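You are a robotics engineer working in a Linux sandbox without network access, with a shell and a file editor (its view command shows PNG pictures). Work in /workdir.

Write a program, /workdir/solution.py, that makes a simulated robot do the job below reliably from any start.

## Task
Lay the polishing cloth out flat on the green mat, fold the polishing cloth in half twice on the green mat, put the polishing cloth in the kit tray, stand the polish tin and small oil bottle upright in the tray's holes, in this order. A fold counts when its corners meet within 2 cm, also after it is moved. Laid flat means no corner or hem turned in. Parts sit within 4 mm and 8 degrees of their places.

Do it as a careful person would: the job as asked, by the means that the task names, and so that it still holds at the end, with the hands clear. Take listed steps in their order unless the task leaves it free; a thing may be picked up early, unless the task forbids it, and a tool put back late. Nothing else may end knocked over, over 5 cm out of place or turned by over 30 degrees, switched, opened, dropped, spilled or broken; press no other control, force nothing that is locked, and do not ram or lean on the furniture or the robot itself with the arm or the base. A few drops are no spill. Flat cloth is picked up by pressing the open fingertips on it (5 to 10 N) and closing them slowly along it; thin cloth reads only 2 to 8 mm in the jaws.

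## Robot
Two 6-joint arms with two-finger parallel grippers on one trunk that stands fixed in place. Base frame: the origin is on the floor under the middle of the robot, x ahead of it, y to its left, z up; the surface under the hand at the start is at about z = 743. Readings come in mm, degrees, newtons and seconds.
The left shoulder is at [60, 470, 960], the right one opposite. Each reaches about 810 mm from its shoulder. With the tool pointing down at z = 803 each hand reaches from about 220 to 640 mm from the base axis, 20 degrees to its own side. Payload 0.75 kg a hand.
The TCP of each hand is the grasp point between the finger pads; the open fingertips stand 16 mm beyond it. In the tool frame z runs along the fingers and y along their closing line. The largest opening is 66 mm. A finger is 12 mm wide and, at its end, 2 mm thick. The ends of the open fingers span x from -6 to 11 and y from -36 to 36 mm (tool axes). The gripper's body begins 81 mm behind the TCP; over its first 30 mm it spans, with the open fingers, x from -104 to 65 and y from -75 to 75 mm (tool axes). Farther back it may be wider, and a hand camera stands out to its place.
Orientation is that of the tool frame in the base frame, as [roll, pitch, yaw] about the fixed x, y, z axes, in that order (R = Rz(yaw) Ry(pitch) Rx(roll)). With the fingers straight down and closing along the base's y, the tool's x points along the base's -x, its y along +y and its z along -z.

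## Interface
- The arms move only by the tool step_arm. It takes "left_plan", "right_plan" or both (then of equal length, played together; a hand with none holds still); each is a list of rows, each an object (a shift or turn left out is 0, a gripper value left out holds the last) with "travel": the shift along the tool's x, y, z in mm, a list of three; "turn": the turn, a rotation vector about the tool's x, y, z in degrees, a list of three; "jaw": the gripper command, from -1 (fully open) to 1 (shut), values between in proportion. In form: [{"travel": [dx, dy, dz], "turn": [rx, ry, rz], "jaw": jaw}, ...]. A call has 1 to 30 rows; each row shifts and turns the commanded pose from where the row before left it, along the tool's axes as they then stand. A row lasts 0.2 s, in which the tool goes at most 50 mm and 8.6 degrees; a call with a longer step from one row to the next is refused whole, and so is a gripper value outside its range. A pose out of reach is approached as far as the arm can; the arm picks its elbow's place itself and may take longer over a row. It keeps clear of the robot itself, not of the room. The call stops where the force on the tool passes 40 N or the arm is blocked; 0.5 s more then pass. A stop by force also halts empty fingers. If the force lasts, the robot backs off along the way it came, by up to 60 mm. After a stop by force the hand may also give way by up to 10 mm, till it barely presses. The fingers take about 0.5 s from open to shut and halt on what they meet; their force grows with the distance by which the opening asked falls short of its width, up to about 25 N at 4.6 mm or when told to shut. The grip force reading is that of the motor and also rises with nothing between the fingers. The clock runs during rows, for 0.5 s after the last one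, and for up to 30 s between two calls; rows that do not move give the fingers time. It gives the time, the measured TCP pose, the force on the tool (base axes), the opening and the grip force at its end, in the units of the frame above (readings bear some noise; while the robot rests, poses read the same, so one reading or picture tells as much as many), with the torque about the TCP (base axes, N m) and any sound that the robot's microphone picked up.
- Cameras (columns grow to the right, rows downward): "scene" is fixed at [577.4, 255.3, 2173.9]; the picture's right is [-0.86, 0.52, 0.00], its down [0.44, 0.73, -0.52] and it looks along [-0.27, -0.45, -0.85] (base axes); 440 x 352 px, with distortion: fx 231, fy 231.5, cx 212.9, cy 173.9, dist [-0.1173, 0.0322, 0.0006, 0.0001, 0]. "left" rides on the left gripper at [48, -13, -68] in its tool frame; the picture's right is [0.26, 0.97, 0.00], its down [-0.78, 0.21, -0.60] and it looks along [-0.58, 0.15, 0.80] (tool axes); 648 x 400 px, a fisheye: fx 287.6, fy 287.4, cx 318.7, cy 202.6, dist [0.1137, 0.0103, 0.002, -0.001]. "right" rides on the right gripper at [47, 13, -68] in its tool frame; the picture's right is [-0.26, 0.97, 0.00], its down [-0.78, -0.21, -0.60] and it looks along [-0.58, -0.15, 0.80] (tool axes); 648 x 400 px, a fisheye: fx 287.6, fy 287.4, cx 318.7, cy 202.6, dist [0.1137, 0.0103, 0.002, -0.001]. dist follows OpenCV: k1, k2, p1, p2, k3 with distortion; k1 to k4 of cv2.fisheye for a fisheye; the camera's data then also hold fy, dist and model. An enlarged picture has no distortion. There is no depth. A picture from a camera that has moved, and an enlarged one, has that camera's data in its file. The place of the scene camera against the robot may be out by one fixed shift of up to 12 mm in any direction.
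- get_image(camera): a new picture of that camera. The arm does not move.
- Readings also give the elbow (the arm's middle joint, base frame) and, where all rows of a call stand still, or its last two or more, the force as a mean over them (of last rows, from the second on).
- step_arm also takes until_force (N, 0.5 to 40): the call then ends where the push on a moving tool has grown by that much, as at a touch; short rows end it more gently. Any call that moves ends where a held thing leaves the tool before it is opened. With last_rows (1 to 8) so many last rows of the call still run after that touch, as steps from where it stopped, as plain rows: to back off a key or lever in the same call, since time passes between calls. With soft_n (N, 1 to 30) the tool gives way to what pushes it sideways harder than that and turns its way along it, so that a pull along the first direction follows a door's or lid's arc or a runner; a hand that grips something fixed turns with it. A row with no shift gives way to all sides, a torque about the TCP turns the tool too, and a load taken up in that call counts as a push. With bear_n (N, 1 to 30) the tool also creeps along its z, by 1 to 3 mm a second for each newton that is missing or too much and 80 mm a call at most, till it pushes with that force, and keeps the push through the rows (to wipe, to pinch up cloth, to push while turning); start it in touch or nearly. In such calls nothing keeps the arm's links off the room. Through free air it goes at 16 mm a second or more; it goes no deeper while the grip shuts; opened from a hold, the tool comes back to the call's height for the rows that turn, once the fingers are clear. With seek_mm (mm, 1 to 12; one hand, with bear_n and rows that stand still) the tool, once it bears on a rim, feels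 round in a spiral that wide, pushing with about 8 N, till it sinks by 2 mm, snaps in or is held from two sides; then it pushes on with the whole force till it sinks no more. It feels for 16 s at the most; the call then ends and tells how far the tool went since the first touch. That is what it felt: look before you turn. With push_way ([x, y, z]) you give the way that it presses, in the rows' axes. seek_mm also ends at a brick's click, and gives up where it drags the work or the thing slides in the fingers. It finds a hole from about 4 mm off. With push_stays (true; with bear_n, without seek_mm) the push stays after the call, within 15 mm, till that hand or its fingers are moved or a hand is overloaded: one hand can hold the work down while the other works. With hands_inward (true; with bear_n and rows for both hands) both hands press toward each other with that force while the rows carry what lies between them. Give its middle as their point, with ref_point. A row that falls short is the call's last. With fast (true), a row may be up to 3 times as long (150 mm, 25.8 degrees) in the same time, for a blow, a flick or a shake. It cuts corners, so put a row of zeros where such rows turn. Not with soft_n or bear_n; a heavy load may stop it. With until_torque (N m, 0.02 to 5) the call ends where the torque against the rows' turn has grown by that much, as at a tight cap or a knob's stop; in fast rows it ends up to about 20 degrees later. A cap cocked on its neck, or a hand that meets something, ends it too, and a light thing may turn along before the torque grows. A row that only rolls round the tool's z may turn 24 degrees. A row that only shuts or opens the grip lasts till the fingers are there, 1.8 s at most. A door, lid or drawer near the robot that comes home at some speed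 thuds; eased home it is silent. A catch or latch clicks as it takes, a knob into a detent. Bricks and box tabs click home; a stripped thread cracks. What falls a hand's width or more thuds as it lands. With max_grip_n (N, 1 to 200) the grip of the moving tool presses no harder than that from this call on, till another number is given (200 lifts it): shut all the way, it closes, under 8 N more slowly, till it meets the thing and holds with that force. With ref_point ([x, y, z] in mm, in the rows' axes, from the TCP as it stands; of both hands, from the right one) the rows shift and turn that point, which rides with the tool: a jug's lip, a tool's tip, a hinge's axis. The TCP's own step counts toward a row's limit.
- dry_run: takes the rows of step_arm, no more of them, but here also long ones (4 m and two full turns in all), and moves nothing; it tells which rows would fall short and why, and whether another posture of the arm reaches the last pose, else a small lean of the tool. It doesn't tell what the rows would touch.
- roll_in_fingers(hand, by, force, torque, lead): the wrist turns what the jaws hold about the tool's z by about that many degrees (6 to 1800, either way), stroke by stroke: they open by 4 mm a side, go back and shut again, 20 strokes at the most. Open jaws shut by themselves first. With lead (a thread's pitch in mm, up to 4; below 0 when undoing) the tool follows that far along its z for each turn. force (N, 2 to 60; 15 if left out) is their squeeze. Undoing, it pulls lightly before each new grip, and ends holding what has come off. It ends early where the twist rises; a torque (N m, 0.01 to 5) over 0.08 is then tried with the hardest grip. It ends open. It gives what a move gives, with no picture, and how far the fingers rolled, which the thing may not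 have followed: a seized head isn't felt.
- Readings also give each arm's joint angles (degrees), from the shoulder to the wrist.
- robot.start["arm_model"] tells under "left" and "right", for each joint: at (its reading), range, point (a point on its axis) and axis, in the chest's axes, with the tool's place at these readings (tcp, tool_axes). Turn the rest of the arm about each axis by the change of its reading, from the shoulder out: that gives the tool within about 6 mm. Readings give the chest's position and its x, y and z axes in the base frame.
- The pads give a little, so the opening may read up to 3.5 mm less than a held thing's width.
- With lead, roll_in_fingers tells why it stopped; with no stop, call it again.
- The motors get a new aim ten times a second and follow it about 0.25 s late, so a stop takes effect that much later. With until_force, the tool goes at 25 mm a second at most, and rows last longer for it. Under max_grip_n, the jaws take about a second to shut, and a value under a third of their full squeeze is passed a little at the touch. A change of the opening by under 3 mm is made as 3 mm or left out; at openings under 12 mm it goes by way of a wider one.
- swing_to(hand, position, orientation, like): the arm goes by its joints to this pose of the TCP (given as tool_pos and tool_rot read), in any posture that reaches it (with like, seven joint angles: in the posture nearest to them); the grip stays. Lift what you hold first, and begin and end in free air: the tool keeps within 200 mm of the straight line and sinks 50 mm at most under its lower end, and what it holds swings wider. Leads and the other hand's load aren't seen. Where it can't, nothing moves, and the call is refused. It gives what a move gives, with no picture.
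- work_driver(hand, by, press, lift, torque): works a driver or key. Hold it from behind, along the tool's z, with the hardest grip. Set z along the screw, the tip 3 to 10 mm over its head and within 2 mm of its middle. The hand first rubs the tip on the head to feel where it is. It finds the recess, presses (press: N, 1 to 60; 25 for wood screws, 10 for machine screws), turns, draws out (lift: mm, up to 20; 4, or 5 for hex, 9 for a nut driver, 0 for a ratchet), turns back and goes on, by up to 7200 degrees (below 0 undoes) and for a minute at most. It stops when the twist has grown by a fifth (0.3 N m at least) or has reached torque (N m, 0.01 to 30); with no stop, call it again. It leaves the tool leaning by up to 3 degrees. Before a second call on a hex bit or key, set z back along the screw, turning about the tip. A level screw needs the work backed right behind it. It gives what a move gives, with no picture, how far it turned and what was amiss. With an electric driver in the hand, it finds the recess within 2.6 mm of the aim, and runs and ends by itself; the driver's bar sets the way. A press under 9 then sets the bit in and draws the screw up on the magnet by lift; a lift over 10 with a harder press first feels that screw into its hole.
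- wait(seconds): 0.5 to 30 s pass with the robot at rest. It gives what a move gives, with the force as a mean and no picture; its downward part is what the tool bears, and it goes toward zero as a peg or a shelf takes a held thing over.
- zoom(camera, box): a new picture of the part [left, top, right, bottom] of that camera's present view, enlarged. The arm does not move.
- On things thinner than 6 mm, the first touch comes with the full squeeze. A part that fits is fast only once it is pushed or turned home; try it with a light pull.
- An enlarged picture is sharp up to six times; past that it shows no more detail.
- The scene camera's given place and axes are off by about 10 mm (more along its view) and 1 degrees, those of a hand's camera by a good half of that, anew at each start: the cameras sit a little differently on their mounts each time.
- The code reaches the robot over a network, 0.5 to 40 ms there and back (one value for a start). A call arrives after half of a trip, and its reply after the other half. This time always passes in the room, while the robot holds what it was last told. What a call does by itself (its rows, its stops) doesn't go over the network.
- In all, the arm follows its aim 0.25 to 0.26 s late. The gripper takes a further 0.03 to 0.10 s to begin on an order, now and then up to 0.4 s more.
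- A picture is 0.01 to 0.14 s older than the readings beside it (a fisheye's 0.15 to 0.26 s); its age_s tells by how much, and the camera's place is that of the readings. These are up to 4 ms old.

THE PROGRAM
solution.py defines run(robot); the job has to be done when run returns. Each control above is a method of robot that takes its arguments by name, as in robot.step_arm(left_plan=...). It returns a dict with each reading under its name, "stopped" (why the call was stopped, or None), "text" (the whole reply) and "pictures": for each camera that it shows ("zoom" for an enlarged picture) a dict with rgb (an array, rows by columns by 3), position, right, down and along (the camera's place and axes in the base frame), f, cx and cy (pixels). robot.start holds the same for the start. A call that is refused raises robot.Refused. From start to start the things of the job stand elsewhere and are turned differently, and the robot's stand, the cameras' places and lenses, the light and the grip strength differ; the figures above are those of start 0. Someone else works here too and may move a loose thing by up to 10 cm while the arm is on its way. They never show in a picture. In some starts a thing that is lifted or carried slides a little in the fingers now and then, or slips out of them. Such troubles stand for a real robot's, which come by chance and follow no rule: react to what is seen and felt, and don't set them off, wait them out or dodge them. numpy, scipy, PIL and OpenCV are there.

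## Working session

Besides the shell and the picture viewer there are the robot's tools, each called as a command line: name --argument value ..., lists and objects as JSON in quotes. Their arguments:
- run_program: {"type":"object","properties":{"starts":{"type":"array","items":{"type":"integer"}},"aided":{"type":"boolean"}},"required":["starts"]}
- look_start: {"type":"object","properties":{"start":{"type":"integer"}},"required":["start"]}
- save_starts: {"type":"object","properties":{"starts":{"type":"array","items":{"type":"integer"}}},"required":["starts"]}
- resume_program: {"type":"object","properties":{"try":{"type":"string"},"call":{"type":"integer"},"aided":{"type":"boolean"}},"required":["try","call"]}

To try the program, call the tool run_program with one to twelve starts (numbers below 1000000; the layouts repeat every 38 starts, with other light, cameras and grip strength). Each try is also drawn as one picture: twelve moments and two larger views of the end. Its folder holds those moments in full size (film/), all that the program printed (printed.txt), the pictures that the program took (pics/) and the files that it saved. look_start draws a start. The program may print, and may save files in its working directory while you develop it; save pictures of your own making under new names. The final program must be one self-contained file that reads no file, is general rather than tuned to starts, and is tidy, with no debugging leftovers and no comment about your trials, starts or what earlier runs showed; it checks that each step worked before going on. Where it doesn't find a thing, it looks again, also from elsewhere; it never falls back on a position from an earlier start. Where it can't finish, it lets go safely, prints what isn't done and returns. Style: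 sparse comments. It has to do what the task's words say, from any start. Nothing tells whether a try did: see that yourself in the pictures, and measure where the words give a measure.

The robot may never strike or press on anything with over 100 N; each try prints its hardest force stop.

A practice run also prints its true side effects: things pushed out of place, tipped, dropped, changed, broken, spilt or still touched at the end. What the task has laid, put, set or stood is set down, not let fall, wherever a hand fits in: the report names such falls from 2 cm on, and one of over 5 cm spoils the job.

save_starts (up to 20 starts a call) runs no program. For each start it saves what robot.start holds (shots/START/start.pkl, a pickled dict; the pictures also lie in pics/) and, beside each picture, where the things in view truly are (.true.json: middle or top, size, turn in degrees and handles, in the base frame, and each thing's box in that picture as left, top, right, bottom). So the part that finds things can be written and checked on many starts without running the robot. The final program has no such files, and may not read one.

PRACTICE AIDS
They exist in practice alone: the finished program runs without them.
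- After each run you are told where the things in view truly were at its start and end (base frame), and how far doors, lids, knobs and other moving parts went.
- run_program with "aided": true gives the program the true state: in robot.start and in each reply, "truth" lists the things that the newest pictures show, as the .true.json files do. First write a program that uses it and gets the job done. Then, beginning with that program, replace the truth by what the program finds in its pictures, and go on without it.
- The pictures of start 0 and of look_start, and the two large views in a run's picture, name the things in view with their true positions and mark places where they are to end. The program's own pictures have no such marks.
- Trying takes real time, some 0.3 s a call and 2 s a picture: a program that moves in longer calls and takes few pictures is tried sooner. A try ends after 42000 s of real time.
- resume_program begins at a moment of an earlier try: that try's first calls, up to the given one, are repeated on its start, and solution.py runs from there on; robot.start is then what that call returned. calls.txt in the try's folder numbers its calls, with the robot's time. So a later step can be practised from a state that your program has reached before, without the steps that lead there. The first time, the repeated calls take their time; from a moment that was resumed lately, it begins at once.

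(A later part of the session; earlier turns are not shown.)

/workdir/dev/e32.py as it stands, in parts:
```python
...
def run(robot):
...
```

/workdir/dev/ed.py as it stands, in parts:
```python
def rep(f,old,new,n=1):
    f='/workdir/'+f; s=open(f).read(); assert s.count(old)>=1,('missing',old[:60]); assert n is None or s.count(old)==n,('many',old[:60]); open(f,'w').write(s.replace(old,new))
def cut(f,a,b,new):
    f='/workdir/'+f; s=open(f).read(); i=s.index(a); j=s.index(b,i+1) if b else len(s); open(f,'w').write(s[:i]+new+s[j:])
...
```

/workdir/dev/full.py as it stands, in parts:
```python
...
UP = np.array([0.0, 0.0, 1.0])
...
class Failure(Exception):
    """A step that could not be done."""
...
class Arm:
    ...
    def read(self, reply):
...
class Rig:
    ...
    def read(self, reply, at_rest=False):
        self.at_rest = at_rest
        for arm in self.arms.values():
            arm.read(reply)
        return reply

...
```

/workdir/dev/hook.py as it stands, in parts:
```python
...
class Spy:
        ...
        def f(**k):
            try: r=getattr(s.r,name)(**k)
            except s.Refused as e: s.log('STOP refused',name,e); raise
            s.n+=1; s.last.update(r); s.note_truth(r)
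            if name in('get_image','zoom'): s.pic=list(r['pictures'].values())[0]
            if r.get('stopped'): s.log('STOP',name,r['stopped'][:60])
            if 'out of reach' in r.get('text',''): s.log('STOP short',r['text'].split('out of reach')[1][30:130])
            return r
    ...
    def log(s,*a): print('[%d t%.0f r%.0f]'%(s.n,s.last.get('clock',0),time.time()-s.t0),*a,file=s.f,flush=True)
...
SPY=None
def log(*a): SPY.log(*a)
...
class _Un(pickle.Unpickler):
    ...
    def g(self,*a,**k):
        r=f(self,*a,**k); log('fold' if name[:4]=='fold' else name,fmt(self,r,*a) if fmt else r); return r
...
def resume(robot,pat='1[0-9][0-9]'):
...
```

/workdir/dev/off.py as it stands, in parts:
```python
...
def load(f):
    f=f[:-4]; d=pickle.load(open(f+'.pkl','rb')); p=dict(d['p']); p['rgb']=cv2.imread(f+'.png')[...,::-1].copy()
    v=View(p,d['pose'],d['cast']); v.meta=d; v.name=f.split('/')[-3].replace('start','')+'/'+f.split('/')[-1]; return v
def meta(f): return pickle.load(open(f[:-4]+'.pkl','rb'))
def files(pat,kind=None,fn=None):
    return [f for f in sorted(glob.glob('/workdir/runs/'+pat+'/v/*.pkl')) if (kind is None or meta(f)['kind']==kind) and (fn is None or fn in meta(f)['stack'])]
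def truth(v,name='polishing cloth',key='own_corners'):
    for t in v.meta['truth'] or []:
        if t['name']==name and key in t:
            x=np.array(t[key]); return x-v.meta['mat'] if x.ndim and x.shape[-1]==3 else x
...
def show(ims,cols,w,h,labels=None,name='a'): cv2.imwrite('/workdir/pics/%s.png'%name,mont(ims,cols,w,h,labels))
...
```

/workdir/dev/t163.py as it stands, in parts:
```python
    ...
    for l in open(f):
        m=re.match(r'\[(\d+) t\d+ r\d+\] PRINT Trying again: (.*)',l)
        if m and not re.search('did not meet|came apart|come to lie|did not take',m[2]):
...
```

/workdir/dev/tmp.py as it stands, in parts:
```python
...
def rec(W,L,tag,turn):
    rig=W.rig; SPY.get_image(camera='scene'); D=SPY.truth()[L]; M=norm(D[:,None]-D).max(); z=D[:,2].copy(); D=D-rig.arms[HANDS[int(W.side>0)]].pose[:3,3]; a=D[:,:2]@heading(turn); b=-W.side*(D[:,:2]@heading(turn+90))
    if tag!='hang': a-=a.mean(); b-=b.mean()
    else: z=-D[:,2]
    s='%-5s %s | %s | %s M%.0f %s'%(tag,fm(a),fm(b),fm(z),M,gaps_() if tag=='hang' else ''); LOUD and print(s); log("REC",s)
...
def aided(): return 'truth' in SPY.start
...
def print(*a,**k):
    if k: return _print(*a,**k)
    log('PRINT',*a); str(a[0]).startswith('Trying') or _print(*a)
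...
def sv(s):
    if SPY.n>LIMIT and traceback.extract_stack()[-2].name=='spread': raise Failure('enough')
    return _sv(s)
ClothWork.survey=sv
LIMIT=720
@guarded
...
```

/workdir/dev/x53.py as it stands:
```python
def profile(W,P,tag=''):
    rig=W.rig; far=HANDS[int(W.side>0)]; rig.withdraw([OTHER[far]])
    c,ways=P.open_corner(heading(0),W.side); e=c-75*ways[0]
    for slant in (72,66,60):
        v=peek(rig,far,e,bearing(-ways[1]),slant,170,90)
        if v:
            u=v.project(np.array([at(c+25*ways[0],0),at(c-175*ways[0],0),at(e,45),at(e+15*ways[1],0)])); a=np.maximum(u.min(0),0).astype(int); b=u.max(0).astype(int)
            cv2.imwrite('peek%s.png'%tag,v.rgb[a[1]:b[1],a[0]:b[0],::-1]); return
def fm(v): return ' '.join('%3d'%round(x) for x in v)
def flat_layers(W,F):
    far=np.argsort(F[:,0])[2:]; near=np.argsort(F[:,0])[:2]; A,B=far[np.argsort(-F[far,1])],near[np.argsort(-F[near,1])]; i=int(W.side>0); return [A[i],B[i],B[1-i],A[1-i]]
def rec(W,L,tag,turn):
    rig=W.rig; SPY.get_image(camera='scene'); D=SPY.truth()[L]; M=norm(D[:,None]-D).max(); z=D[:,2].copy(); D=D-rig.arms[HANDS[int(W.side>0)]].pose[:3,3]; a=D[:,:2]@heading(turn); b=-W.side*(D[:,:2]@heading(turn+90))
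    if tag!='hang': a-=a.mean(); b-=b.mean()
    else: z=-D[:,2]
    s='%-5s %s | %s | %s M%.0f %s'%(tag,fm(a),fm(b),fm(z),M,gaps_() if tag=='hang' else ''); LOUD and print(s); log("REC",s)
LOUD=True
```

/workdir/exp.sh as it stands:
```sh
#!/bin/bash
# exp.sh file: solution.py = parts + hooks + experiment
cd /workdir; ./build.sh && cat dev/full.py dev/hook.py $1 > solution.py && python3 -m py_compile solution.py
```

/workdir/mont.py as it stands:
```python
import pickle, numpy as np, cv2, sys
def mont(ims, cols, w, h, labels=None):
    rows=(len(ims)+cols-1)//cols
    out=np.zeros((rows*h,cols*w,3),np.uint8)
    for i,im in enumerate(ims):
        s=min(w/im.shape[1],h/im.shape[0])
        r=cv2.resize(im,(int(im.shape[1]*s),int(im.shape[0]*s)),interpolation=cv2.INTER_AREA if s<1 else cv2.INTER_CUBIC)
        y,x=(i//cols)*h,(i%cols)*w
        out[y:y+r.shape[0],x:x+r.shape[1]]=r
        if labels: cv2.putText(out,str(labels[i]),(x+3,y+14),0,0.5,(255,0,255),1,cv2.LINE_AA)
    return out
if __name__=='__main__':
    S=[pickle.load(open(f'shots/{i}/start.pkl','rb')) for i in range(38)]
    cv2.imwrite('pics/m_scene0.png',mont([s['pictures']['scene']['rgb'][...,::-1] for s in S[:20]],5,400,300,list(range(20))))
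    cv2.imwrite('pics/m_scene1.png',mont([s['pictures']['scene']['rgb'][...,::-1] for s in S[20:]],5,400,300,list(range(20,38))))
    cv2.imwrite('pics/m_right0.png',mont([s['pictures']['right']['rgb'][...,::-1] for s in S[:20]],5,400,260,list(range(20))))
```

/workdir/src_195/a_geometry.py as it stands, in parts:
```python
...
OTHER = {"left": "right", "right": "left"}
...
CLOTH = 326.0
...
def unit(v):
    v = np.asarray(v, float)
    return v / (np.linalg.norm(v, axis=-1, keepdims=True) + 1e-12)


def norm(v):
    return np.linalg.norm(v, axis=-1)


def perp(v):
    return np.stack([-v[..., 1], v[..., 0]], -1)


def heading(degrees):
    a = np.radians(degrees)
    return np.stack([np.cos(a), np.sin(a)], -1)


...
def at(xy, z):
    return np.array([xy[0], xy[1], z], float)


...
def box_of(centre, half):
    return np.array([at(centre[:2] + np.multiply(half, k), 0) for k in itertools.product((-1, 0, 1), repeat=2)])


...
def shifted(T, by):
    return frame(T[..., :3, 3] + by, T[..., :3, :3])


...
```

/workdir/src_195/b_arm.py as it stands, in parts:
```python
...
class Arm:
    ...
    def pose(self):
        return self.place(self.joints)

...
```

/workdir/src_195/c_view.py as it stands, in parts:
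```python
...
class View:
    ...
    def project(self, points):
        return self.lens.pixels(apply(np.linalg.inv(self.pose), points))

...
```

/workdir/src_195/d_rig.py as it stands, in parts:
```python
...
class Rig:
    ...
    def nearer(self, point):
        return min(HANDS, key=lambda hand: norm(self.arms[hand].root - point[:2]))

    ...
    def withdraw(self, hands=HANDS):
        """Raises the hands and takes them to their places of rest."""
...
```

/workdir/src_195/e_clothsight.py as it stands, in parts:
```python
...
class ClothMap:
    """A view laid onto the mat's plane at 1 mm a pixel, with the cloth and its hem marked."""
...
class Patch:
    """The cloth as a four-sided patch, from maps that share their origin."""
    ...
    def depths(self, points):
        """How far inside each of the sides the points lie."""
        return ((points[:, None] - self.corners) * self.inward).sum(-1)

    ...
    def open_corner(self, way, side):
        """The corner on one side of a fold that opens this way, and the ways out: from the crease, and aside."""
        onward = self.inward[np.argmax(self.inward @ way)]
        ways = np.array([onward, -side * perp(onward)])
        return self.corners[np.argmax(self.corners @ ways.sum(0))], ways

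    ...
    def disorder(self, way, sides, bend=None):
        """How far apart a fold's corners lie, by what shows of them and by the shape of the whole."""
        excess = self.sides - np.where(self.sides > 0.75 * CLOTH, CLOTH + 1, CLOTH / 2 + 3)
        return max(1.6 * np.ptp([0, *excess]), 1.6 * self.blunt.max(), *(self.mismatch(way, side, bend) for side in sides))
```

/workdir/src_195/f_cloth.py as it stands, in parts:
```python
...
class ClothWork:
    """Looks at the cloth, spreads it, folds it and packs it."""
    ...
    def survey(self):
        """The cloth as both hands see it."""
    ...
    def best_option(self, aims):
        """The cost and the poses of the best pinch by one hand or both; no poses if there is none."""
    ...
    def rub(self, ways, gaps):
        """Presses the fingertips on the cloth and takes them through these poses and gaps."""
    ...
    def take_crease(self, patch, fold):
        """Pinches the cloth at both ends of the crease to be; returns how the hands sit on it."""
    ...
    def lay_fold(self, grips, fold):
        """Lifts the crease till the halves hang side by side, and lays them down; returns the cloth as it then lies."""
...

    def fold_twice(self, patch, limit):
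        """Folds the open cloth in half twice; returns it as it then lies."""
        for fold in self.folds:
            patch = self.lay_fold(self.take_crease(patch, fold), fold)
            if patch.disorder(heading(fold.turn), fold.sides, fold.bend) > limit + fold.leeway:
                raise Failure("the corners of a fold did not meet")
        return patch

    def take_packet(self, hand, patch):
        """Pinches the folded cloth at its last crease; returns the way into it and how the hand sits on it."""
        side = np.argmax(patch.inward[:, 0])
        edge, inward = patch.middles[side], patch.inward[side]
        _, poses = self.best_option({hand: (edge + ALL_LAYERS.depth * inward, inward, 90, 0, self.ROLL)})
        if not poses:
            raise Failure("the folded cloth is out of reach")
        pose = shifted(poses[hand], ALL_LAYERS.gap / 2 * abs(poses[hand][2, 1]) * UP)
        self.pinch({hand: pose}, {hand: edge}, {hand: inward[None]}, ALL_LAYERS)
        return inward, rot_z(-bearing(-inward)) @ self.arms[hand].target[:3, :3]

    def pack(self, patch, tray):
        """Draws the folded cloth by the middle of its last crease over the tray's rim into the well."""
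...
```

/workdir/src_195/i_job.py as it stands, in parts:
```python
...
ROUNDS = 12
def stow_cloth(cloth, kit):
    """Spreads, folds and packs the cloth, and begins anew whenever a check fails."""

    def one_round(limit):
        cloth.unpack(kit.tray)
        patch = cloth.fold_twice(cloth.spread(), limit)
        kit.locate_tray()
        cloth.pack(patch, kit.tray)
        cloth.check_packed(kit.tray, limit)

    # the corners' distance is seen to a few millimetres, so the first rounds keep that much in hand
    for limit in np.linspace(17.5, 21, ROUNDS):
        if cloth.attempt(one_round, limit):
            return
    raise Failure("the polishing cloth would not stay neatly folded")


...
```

View /workdir/pics/a.png

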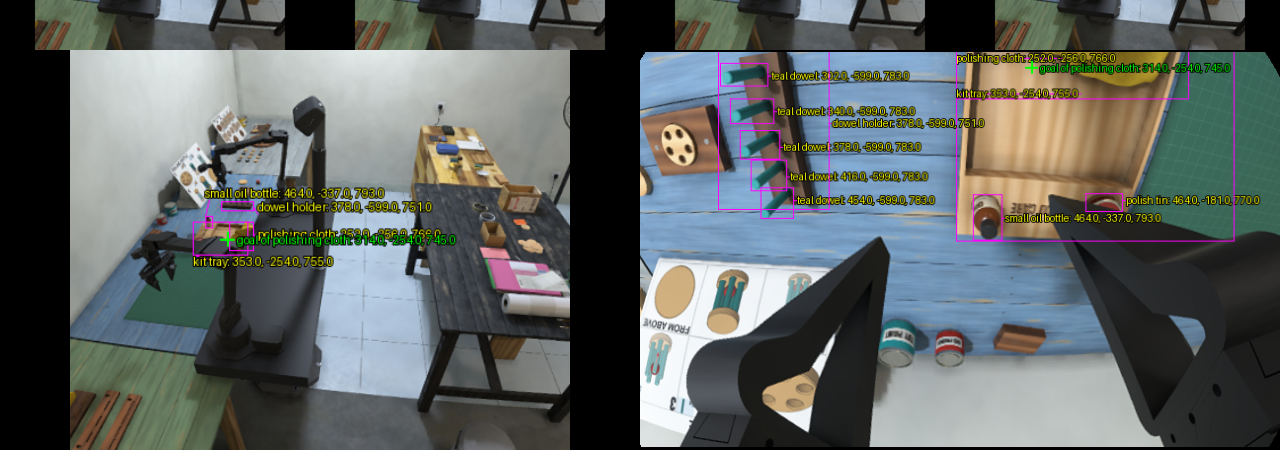

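```bash
cd /workdir/dev; grep -h -A8 "def pat\|def press\|def iron\|def flatten" e32.py | cut -c1-220 | head -12; cat > t208.py <<'E'
from off import *
ims=[];lab=[]
for a in sys.argv[1:]:
    run,*ns=a.split(':'); run=run.replace('_','_start')
    for n in ns:
      fs=[f for f in files(run,'zoom') if int(f.split('/')[-1][:4])<=int(n)][-2:]
      for v in map(load,fs):
        T=truth(v); u=v.project(T); c=u.mean(0); s=norm(v.project(T.mean(0)+30*v.pose[:3,0])-c); k=125/s
        im=cv2.warpAffine(v.rgb[...,::-1],np.array([[k,0,125-k*c[0]],[0,k,125-k*c[1]]]),(250,250),flags=cv2.INTER_CUBIC)
        for p in (u-c)*k+125: cv2.circle(im,(int(p[0]),int(p[1])),3,(255,0,0),1)
        ims.append(im); lab.append('%s:%s z%.0f'%(run[-3:],n,T[:,2].max()))
show(ims,4,250,250,lab)
E
python3 t208.py 192_161:227:258 191_158:301:332 192_160:202:233 192_166:282:317
```

```text
def iron(W,P,h,way):
    k=np.argmax(P.corners@way[0]); w=P.inward[[k,k-1]]; w=w[np.argsort(w@way[1])]
    W.rig.withdraw([OTHER[h]]); W.attempt(W.smooth,{h:P.corners[k]},{h:w})
@guarded
def run(robot):
    global SNAP
    SNAP=False
    rig=begin(robot); rig.calibrate(); K=KitWork(rig); K.locate(TIN,BOTTLE); K.locate_tray(); W=ClothWork(rig); W.TRIES=10; bite=HEM
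    r=int(robot.start['left_tool_pos'][0]*10)
```

View /workdir/pics/a.png

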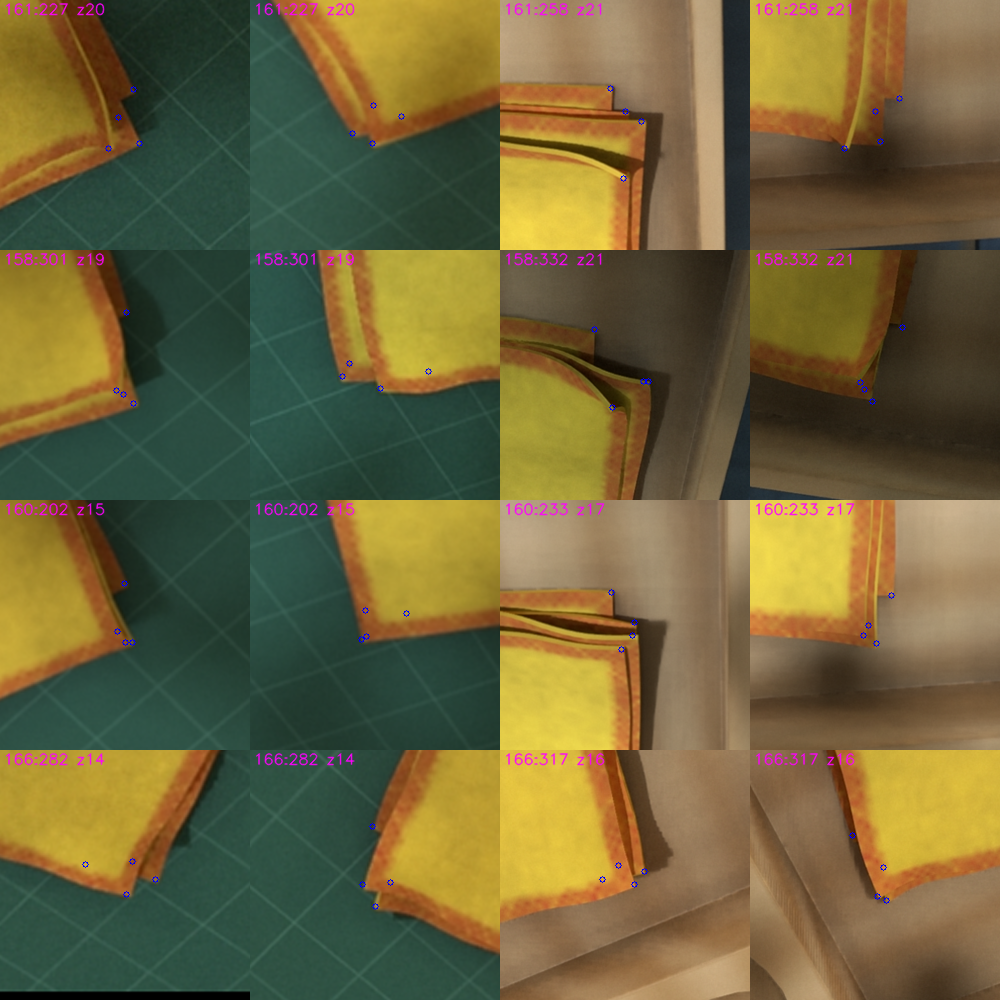

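```bash
cd /workdir; grep CHECKPOINT runs/192_start161/log.txt runs/191_start158/log.txt runs/192_start163/log.txt | cut -c1-70 | grep packet; cat > dev/e81.py <<'E'
def pat(W,P,inside,gap,slide=0):
    f=W.folds[1]; c,ways=P.open_corner(heading(f.turn),W.side); h=W.rig.nearer(c); out=unit(ways.sum(0))
    _,poses=W.best_option({h:(c-inside*out,perp(out),0,0,0)}); T=poses[h]
    W.rig.withdraw([OTHER[h]]); n=3+slide//5
    W.rub({h:np.array([shifted(T,at(k*out,3)) for k in np.linspace(0,slide,n)])},np.full(n,gap))
    P=W.survey(); rec(W,W.L,'pat',f.turn); print('   seen %.0f'%P.disorder(heading(f.turn),f.sides,f.bend)); return P
@guarded
def run(robot):
    global SNAP
    SNAP=False
    rig=resume(robot); W=ClothWork(rig); W.L=SPY.extra['L']; P=SPY.extra['P']; f=W.folds[1]; W.extent=box_of(f.centre,[130,130]); rec(W,W.L,'start',f.turn)
    P=pat(W,P,20,14); P=pat(W,P,11,4); P=pat(W,P,45,14,35)
    W.pack(P,SPY.extra['tray']); rec(W,W.L,'tray',90)
E
cat dev/x53.py dev/e81.py > dev/tmp.py; ./exp.sh dev/tmp.py
```

```text
runs/192_start161/log.txt:[227 t368 r968] CHECKPOINT packet
runs/191_start158/log.txt:[301 t484 r1764] CHECKPOINT packet
runs/192_start163/log.txt:[276 t435 r1004] CHECKPOINT packet
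runs/192_start163/log.txt:[815 t1308 r2775] CHECKPOINT packet
```

resume_program --try "192_start161" --call 227 --aided true

```text
start 161: the program ran to its end; ended at 369 s after 2 calls; force stops 0; side effects: none; picture: runs/196_start161/film.png
truly, at the start (base frame, mm): polishing cloth middle [453.0, 56.0, 759.0], its own corners [[372.0, 121.0, 744.0], [456.0, 43.0, 744.0], [599.0, 23.0, 753.0], [383.0, 73.0, 768.0]], 25% lying open; green mat top [443.0, 31.0, 743.0], turned -90.0 degrees; kit tray top [364.0, -354.0, 745.0], turned -90.0 degrees; polish tin middle [422.0, 354.0, 754.0], turned -35.0 degrees; small oil bottle middle [260.0, 338.0, 777.0], turned 52.0 degrees; kit tray middle [403.0, -354.0, 755.0], turned -90.0 degrees
truly, at the end (base frame, mm): polishing cloth middle [451.0, 31.0, 747.0], its own corners [[545.0, 86.0, 744.0], [543.0, 76.0, 763.0], [554.0, 79.0, 750.0], [548.0, 79.0, 744.0]], 26% lying open; green mat top [443.0, 31.0, 743.0], turned -90.0 degrees; kit tray top [364.0, -354.0, 745.0], turned -90.0 degrees; polish tin middle [422.0, 354.0, 754.0], turned -35.0 degrees; small oil bottle middle [260.0, 338.0, 777.0], turned 52.0 degrees; kit tray middle [403.0, -354.0, 755.0], turned -90.0 degrees
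start  -4   1   6  -3 |   5  -1   1  -5 |   1   1   7  20 M22 
EXC TypeError("'NoneType' object is not subscriptable")
```

```bash
cd /workdir; sed -i 's/    _,poses=W.best_option({h:(c-inside\*out,perp(out),0,0,0)}); T=poses\[h\]/    _,poses=min((W.best_option({h:(c-inside*out,w)}) for w in (-out,perp(out))),key=lambda o:o[0]); T=poses[h]/' dev/e81.py; cat dev/x53.py dev/e81.py > dev/tmp.py; ./exp.sh dev/tmp.py
```

```text
(no output)
```

resume_program --try "192_start161" --call 227 --aided true

```text
start 161: the program ran to its end; ended at 448 s after 63 calls; force stops 0; side effects: none; picture: runs/197_start161/film.png
truly, at the start (base frame, mm): polishing cloth middle [453.0, 56.0, 759.0], its own corners [[372.0, 121.0, 744.0], [456.0, 43.0, 744.0], [599.0, 23.0, 753.0], [383.0, 73.0, 768.0]], 25% lying open; green mat top [443.0, 31.0, 743.0], turned -90.0 degrees; kit tray top [364.0, -354.0, 745.0], turned -90.0 degrees; polish tin middle [422.0, 354.0, 754.0], turned -35.0 degrees; small oil bottle middle [260.0, 338.0, 777.0], turned 52.0 degrees; kit tray middle [403.0, -354.0, 755.0], turned -90.0 degrees
truly, at the end (base frame, mm): polishing cloth middle [377.0, -343.0, 749.0], its own corners [[303.0, -262.0, 746.0], [313.0, -261.0, 761.0], [308.0, -254.0, 753.0], [309.0, -258.0, 746.0]], 26% lying open; green mat top [443.0, 31.0, 743.0], turned -90.0 degrees; kit tray top [364.0, -354.0, 745.0], turned -90.0 degrees; polish tin middle [422.0, 354.0, 754.0], turned -35.0 degrees; small oil bottle middle [260.0, 338.0, 777.0], turned 52.0 degrees; kit tray middle [403.0, -354.0, 755.0], turned -90.0 degrees; dowel holder middle [428.0, -699.0, 751.0], turned -90.0 degrees; four-slot shelf middle [433.0, 730.0, 746.0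], turned -90.0 degrees
start  -4   1   6  -3 |   5  -1   1  -5 |   1   1   7  20 M22 
pat    -4   1   6  -3 |   4   0   1  -5 |   1   1   6  16 M18 
   seen 13
pat    -4   0   6  -3 |   5  -1   1  -4 |   1   1   6  15 M17 
   seen 12
pat    -4   0   6  -3 |   4  -1   0  -3 |   1   1   6  16 M17 
   seen 12
tray   -3   1   5  -2 |   5  -1   0  -5 |   3   3  10  18 M18
```

```bash
cd /workdir/dev; cat > t209.py <<'E'
from off import *
import re
def parts(s,way,side,bend):
    corner, ways = s.open_corner(way, side)
    tips = np.array([sheet.tips(corner, ways) for sheet in s.sheets[-2:]])
    eyes = np.array([sheet.view.pose[:3, 3] for sheet in s.sheets[-2:]])[:, None]
    slopes = (eyes[..., :2] - tips) / eyes[..., 2:]
    heights = np.clip(((tips[0] - tips[1]) * (slopes[1] - slopes[0])).sum(1) / norm(slopes[1] - slopes[0]) ** 2, 0, 40)[:, None]
    tips = np.c_[(tips + heights * slopes).mean(0), heights + ClothMap.LEVEL]
    lengths = s.depths(np.array([corner, tips[0, :2]]))[:, np.argmax(s.inward @ way)]
    tips = np.vstack([tips, at(corner + [CLOTH - bend - lengths.sum(), -3] @ ways, ClothMap.LEVEL)])
    return corner,ways,tips
D=[]
for f in sorted(glob.glob('../runs/1[789][0-9]_*/log.txt')):
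    d=f[:-7]; last=None
    for l in open(f):
        m=re.match(r'\[(\d+) t(\d+) r(\d+)\] (\w+) ?(.*)',l)
        if not m: continue
        if m[4]=='REC' and m[5].split()[0] in('packet','pat') and int(m[5].split()[-1][1:])<32:
            fs=[g for g in sorted(glob.glob(d+'v/*.pkl')) if int(m[1])-4<int(g.split('/')[-1][:4])<=int(m[1]) and meta(g)['kind']=='zoom'][-2:]
            if len(fs)<2: continue
            vs=[load(g) for g in fs]; T=truth(vs[-1]); P=Patch([ClothMap(v,(0,0)) for v in vs]); side=1 if vs[0].meta['mat'][1]<0 else -1
            c,w,tips=parts(P,heading(20*side),side,14); loc=lambda X:np.c_[(X[:,:2]-c)@w.T,X[:,2]]
            t=[list(map(int,x.split()[:4])) for x in m[5].split(None,1)[1].split('|')]; L=loc(T); R=np.array(t,float).T*[1,-1,1]; R[:,:2]+=L[:,:2].mean(0)
            order=min(itertools.permutations(range(4)),key=lambda p:norm(L[list(p)]-R).sum())
            D.append((d.split('/')[2]+':'+m[1],L[list(order)],loc(tips),P.disorder(heading(20*side),(side,),14)))
pickle.dump(D,open('d209.pkl','wb')); print(len(D))
E
timeout 500 python3 t209.py; cat > t210.py <<'E'
from off import *
D=pickle.load(open('d209.pkl','rb')); T=np.array([d[1] for d in D]); S=np.array([d[2] for d in D]); M=lambda X:norm(X[:,:,None]-X[:,None]).max((1,2))
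def st(n,e): print(n,np.median(e,0).round(1),(1.48*np.median(np.abs(e-np.median(e,0)),0)).round(1),e.std(0).round(1))
st('top',S[:,0]-T[:,3]); st('bottom',S[:,3]-T[:,0]); st('b-top',S[:,0,1]-T[:,0,1]); st('half',S[:,0,1]/2-T[:,0,1])
for k,mix in((1,(3,1)),(2,(1,3))): st('out%d'%k,S[:,k]-T[np.arange(len(T)),np.argmax(T[:,:,:2]@mix,1)])
st('M',M(S)-M(T))
for w,o in ((0,-3),(0,-5),(.5,-3),(1,-2),(1,0)):
  for dz in(0,2):
    X=S.copy(); X[:,3,1]=w*S[:,0,1]+o; X[:,3,2]=1; X[:,0,2]+=dz; st('M %s %s %s'%(w,o,dz),M(X)-M(T))
E
python3 t210.py
```

```text
44
top [-1.3  0.8  0.2] [1.8 3.1 4.4] [4.6 7.5 4.4]
bottom [ 0.5 -1.4  1. ] [3.2 2.  0. ] [4.6 5.4 3.1]
b-top -3.0 3.9 6.2
half -0.6 3.1 5.4
out1 [-2.1 -2.4  1.4] [0.7 1.2 1.6] [2.5 4.  4.3]
out2 [-1.6 -2.2  3.3] [3.9 1.5 4.9] [5.9 4.2 4.7]
M -2.5 2.8 6.3
M 0 -3 0 -1.7 2.9 6.2
M 0 -3 2 -1.5 3.2 6.0
M 0 -5 0 -2.1 2.7 6.1
M 0 -5 2 -1.8 3.1 5.9
M 0.5 -3 0 -2.2 3.1 6.2
M 0.5 -3 2 -1.8 3.1 6.0
M 1 -2 0 -2.3 2.8 6.2
M 1 -2 2 -1.8 3.0 6.0
M 1 0 0 -2.1 3.2 6.4
M 1 0 2 -1.7 3.0 6.1
```

```bash
cd /workdir/dev; cat >> t210.py <<'E'
Tp=T.copy(); z=Tp[...,2]; Tp[...,2]=np.where(z>10,10+.5*(z-10),z); seen=np.array([d[3] for d in D])
X=S.copy(); X[:,1:3,:2]+=1.5; X[:,3,2]=1; X[:,0,2]=np.clip(X[:,0,2],10,99); new=np.maximum(M(X),seen)
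for i in np.argsort(new):
    if new[i]<24: print(D[i][0].replace('_start',':'),'%.0f %.0f | %.0f %.0f'%(seen[i],new[i],M(T)[i],M(Tp)[i]),end=' ;  ')
E
python3 t210.py | tail -1
```

```text
172:124:508 11 12 | 16 14 ;  172:120:747 10 12 | 31 31 ;  172:123:293 11 12 | 25 25 ;  192:164:208 11 13 | 13 13 ;  197:161:257 12 13 | 17 15 ;  175:131:205 12 13 | 14 13 ;  177:140:188 12 13 | 16 16 ;  192:167:545 13 13 | 20 20 ;  197:161:275 12 13 | 17 14 ;  192:165:185 12 14 | 14 14 ;  197:161:243 13 14 | 18 15 ;  172:126:700 13 14 | 20 20 ;  177:145:320 14 14 | 17 14 ;  177:147:258 15 15 | 13 12 ;  192:161:227 14 15 | 22 17 ;  177:148:179 14 16 | 16 16 ;  172:121:223 16 16 | 21 21 ;  192:166:282 15 16 | 19 18 ;  192:160:202 16 17 | 16 14 ;  192:162:199 16 18 | 19 17 ;  175:139:329 16 18 | 19 16 ;  191:151:248 17 18 | 13 13 ;  192:163:276 18 19 | 21 16 ;  191:158:301 19 20 | 22 21 ;  192:167:386 19 20 | 23 22 ;  172:129:242 20 21 | 20 20 ;  175:135:247 20 21 | 22 22 ;  192:163:815 21 21 | 26 22 ;  175:134:207 21 21 | 28 28 ;  172:128:709 22 22 | 18 18 ;  175:137:323 22 23 | 23 22 ;  
```

```bash
cd /workdir/dev; python3 - <<'E'
from off import *
D=pickle.load(open('d209.pkl','rb'))
for d in D:
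    if d[0][9:] in('120:747','123:293','126:700','121:223','167:545','166:282'): print(d[0],d[1].round().astype(int).tolist(),'seen',d[2].round().astype(int).tolist())
E
grep -h "REC\|disorder" ../runs/172_start120/log.txt | tail -6 | cut -c1-110;  grep -h "REC\|disorder" ../runs/172_start123/log.txt | head -6 | cut -c1-110; python3 t208.py 172_120:747 172_123:293 172_126:700 192_167:545
```

```text
172_start120:747 [[-30, -1, 8], [-3, -10, 3], [-5, -2, 10], [-1, -12, 4]] seen [[-6, -3, 10], [-7, -4, 11], [-7, -3, 10], [-13, -3, 2]]
172_start121:223 [[-21, 0, 1], [-6, -4, 1], [-5, -4, 4], [-3, -10, 3]] seen [[-6, -5, 6], [-5, -11, 4], [-8, -6, 5], [-16, -3, 2]]
172_start123:293 [[-24, -17, 1], [-3, -9, 1], [-3, -10, 6], [-5, -3, 7]] seen [[-7, -4, 9], [-5, -5, 5], [-8, -4, 8], [-15, -3, 2]]
172_start126:700 [[-18, -3, 5], [-3, -9, 1], [-6, -3, 6], [0, -12, 1]] seen [[-8, -5, 8], [-7, -12, 9], [-16, -6, 13], [-15, -3, 2]]
192_start166:282 [[-16, -1, 2], [-8, -10, 8], [-2, -9, 11], [-7, -5, 14]] seen [[-9, -6, 14], [-3, -11, 10], [-10, -6, 14], [-13, -3, 2]]
192_start167:545 [[-18, -5, 1], [-7, -8, 1], [-7, -4, 7], [-3, -19, 4]] seen [[-9, -5, 10], [-10, -6, 8], [-14, -5, 10], [-18, -3, 2]]
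[711 t1092 r3496] REC strip  -2  -4   2   4 | 162 162 -163 -162 |   1   1   1   8 M325 
[711 t1092 r3496] disorder 19 V19 [157. 328. 161. 328.] [2. 2. 6. 2.]
[747 t1154 r3710] REC packet -21   7   9   4 |   3  -3  -5   5 |   8   3   4  10 M31 
[747 t1154 r3710] disorder 10 V10 [167. 164. 165. 166.] [5. 5. 3. 5.]
[766 t1185 r3786] REC tray   -9   3   4   1 |   3  -2  -5   4 |   8   7   7  16 M15 
[778 t1200 r3801] disorder 11 V3 [165. 167. 172. 166.] [4. 2. 2. 5.]
[254 t404 r1271] REC strip  -6   1   2   4 | 161 165 -162 -164 |  16   2   3   4 M329 
[254 t404 r1271] disorder 14 V14 [164. 326. 164. 329.] [2. 2. 3. 3.]
[293 t469 r1569] REC packet -15   6   6   4 |  -8   1   0   7 |   1   1   6   7 M25 
[293 t469 r1569] disorder 11 V10 [165. 169. 167. 165.] [4. 7. 4. 2.]
[312 t504 r1687] REC tray   -6   2   2   2 |   2  -2  -2   2 |   3   4   8  10 M11 
[324 t520 r1703] disorder 9 V1 [161. 166. 165. 165.] [4. 2. 3. 3.]
```

View /workdir/pics/a.png

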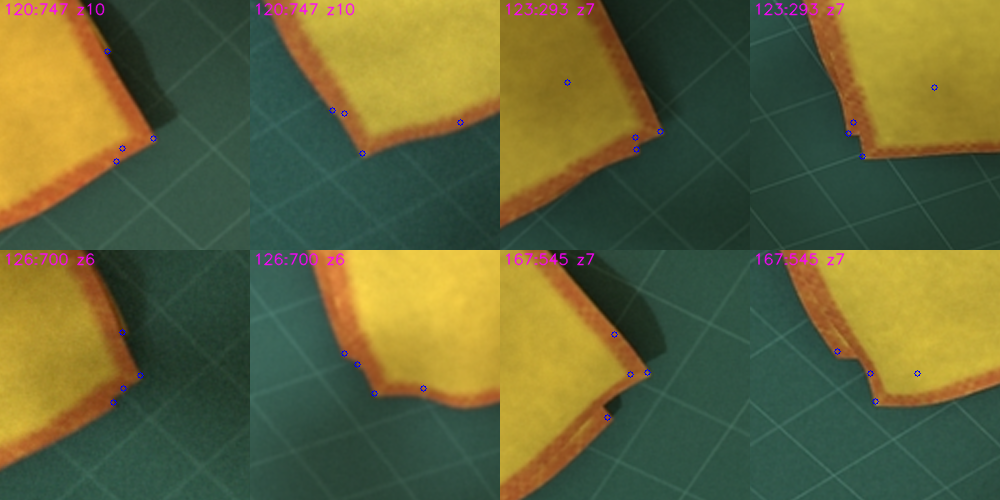

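```bash
cd /workdir/dev; python3 t157.py 192 | cut -c1-900 | grep -A3 "^16[3789]\|start16[3789]"; for s in 163 168 169; do echo == $s; grep "PRINT\|lay_out\|trail\|SPREAD\|STOP" ../runs/192_start$s/log.txt | sed -E 's/ t[0-9]* r[0-9]*\]/]/; s/PRINT Trying again: //; s/STOP step_arm stopped in row//; s/\(None, //' | cut -c1-48 | tr '\n' ' '; echo; done
```

```text
== 163
[38] SPREAD [73] lay_out 268, 267, [25.8, 26.2]) [152]  10 (left hand): the held thing left the t [174] lay_out 296, 268, [25.8, 26.2]) [276] the corners of a fold did not meet [276] SPREAD [290]  10 (left hand): the held thing left the t [300] lay_out 136, 115, [26.2, 26.2]) [349] lay_out 176, 166, [26.2, 26.2]) [368]  9 (right hand): the held thing left the t [390] lay_out 236, 226, [25.8, 25.8]) [411] the cloth slipped, or an arm was stopped [443] lay_out 232, 198, [25.8, 25.8]) [465] trail None [486]  10 (left hand): the held thing left the t [510] lay_out 300, 334, [26.6, 25.8]) [543]  10 (right hand): the held thing left the  [552] lay_out 240, 228, [26.2, 25.8]) [649] the pinch at the hems left the lower layer [652] SPREAD [680] lay_out 272, 290, [26.2, 25.8]) [698]  8 (left hand): the held thing left the to [709] lay_out 270, 280, [26.2, 25.8]) [815] the corners of a fold did not meet [815] SPREAD [815] enough [815] SPREAD [815] enough [815] SPREAD [815] enough [815] SPREAD [815] enough [815] SPREAD [815] enough [815] SPREAD [815] enough [815] SPREAD [815] enough [815] SPREAD [815] enough [815] SPREAD [815] enough [815] PRINT Stopped: the polishing cloth would n 
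== 168
[38] SPREAD [78] lay_out 272, 303, [25.5, 26.2]) [196] the corners of a fold did not meet [196] SPREAD [218] lay_out 244, 179, [25.9, 26.2]) [237]  8 (left hand): the held thing left the to [258] lay_out 128, 121, [26.6, 25.6]) [277]  8 (left hand): the held thing left the to [299] lay_out 236, 249, [26.2, 26.2]) [392] the pinch at the hems left the lower layer [395] SPREAD [424] lay_out 264, 289, [25.6, 26.1]) [438]  8 (left hand): the held thing left the to [449] lay_out 272, 270, [25.6, 25.8]) [557] the corners of a fold did not meet [557] SPREAD [580] lay_out 292, 196, [25.9, 25.6]) [598]  8 (left hand): the held thing left the to [611]  10 (left hand): the held thing left the t [623] lay_out 308, 306, [25.9, 25.6]) [661] lay_out 124, 103, [25.9, 25.9]) [689] lay_out 208, 191, [25.8, 26.1]) [707]  10 (left hand): the held thing left the t [712] trail None [744] lay_out 240, 288, [25.6, 26.2]) [744] enough [744] SPREAD [744] enough [744] SPREAD [744] enough [744] SPREAD [744] enough [744] SPREAD [744] enough [744] SPREAD [744] enough [744] SPREAD [744] enough [744] SPREAD [744] enough [744] SPREAD [744] enough [744] PRINT Stopped: the polishing cloth would n 
== 169
[38] SPREAD [66] lay_out 280, 267, [26.5, 26.0]) [167] the pinch at the hems left the lower layer [170] SPREAD [199] lay_out 276, 292, [26.2, 26.5]) [238] lay_out 288, 288, [26.5, 26.2]) [275] lay_out 270, 218, [26.5, 26.0]) [333]  6 (right hand): the held thing left the t [335] the cloth slipped, or an arm was stopped [431] the pinch at the hems left the lower layer [434] SPREAD [462] lay_out 268, 282, [26.2, 26.2]) [488] lay_out 184, 168, [26.0, 26.5]) [515] lay_out 180, 173, [26.2, 26.5]) [544] lay_out 216, 216, [26.2, 26.2]) [565]  12 (right hand): the held thing left the  [567] the cloth slipped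, or an arm was stopped [594] trail None [623] lay_out 308, 351, [26.0, 26.0]) [641]  8 (right hand): the held thing left the t [653] lay_out 308, 296, [26.5, 26.5]) [691] lay_out 268, 271, [26.2, 25.8]) [718] lay_out 276, 268, [25.5, 26.0]) [736]  10 (right hand): the held thing left the  [746] lay_out 228, 220, [26.2, 25.8]) [746] enough [746] SPREAD [746] enough [746] SPREAD [746] enough [746] SPREAD [746] enough [746] SPREAD [746] enough [746] SPREAD [746] enough [746] SPREAD [746] enough [746] SPREAD [746] enough [746] SPREAD [746] enough [746] SPREAD [746] enough [746] PRINT Stopped: the polishing cloth would n 
```

```bash
cd /workdir/dev; python3 - <<'E'
from ed import *
f='src/f_cloth.py'
cut(f,'    def fold_twice','    def take_packet','''    def pat(self, patch, fold):
        """Pats down the open corner, where the layers tend to curl up; returns the cloth as it then lies."""
        corner, ways = patch.open_corner(heading(fold.turn), self.side)
        hand, inward = self.rig.nearer(corner), -unit(ways.sum(0))
        self.rig.withdraw([OTHER[hand]])
        for depth, gap in ((20, 14), (11, 4)):
            options = [self.best_option({hand: (corner + depth * inward, way)}) for way in (inward, perp(inward))]
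            _, poses = min(options, key=lambda option: option[0])
            if poses:
                self.rub({hand: np.array([shifted(poses[hand], 3 * UP)] * 3)}, np.full(3, gap))
        return self.survey()

    def fold_twice(self, patch, limit):
        """Folds the open cloth in half twice; returns it as it then lies."""
        for fold in self.folds:
            shape = heading(fold.turn), fold.sides, fold.bend
            patch = self.lay_fold(self.take_crease(patch, fold), fold)
            if fold is self.folds[-1] and patch.disorder(*shape) < limit + 6:
                patch = self.pat(patch, fold)
            if patch.disorder(*shape) > limit + fold.leeway:
                raise Failure("the corners of a fold did not meet")
        return patch

''')
rep('src/i_job.py','np.linspace(17.5, 21, ROUNDS)','np.linspace(17, 21, ROUNDS)')
s=open('e71.py').read()
s=s.replace("LIMIT=720","""LIMIT=1150
_pt=ClothWork.pat
def pt(s,P,f):
    P=_pt(s,P,f)
    if aided(): rec(s,s.L,'pat',f.turn)
    return P
ClothWork.pat=pt""").replace("raise Failure('enough')","raise SPY.Refused('enough')")
open('e71.py','w').write(s)
E
cd ..; cat dev/x53.py dev/e71.py > dev/tmp.py; ./exp.sh dev/tmp.py; cat dev/t157.py | head -40; python3 -m pyflakes dev/full.py
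```

```text
import sys,glob,re
for run in sys.argv[1:]:
  for f in sorted(glob.glob('../runs/%s*/log.txt'%run)):
    o=[]; n=0
    for l in open(f):
        m=re.match(r'\[(\d+) t(\d+) r(\d+)\] (\w+) ?(.*)',l)
        if not m: continue
        k,t=m[4],m[5]
        if k=='SPREAD': n=0; o.append('\n  ')
        if k=='pinch': n+=1
        if k=='patch': u=t.split()[0]
        if k=='CHECKPOINT' and t=='flat': o.append('flat@%s n%d %s'%(m[1],n,u))
        if k=='REC':
            p=t.split('|'); v=[[int(x) for x in re.findall(r'-?\d+',q)][:4] for q in p]
            if t.startswith('strip'): o.append('S%d'%max(sum((r[i]-r[i+1])**2 for r in v)**.5 for i in(0,2)))
            else: o.append('%s[%s]%s'%(t[0].upper(),'|'.join(' '.join(map(str,r)) for r in v[:2]+[v[2][2:]]),t.split()[-1]))
        if k=='disorder': o.append('(%s)@%s'%(' '.join(t.split()[:2]),m[1]))
        if k=='RIDGE': o.append('{%s}'%(t if float(t.split(',')[-1])<20 else t.split(' g')[0]))
        if k=='variant': o.append('g'+t[:2])
        if k=='PRINT' and 'did not meet' not in t and 'came apart' not in t: o.append('<%s@%s>'%(t.replace('Trying again: ','')[:26],m[1]))
        if k=='seated': o.append('seated' if t=='True' else '-')
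        if k in('END','Traceback'): o.append('%s@%s t%s r%s'%(k,m[1],m[2],m[3]))
    print(f.split('/')[2].replace('start',''),*[x for i,x in enumerate(o) if i>1 or x.strip()])
python3.13: No module named pyflakes
```

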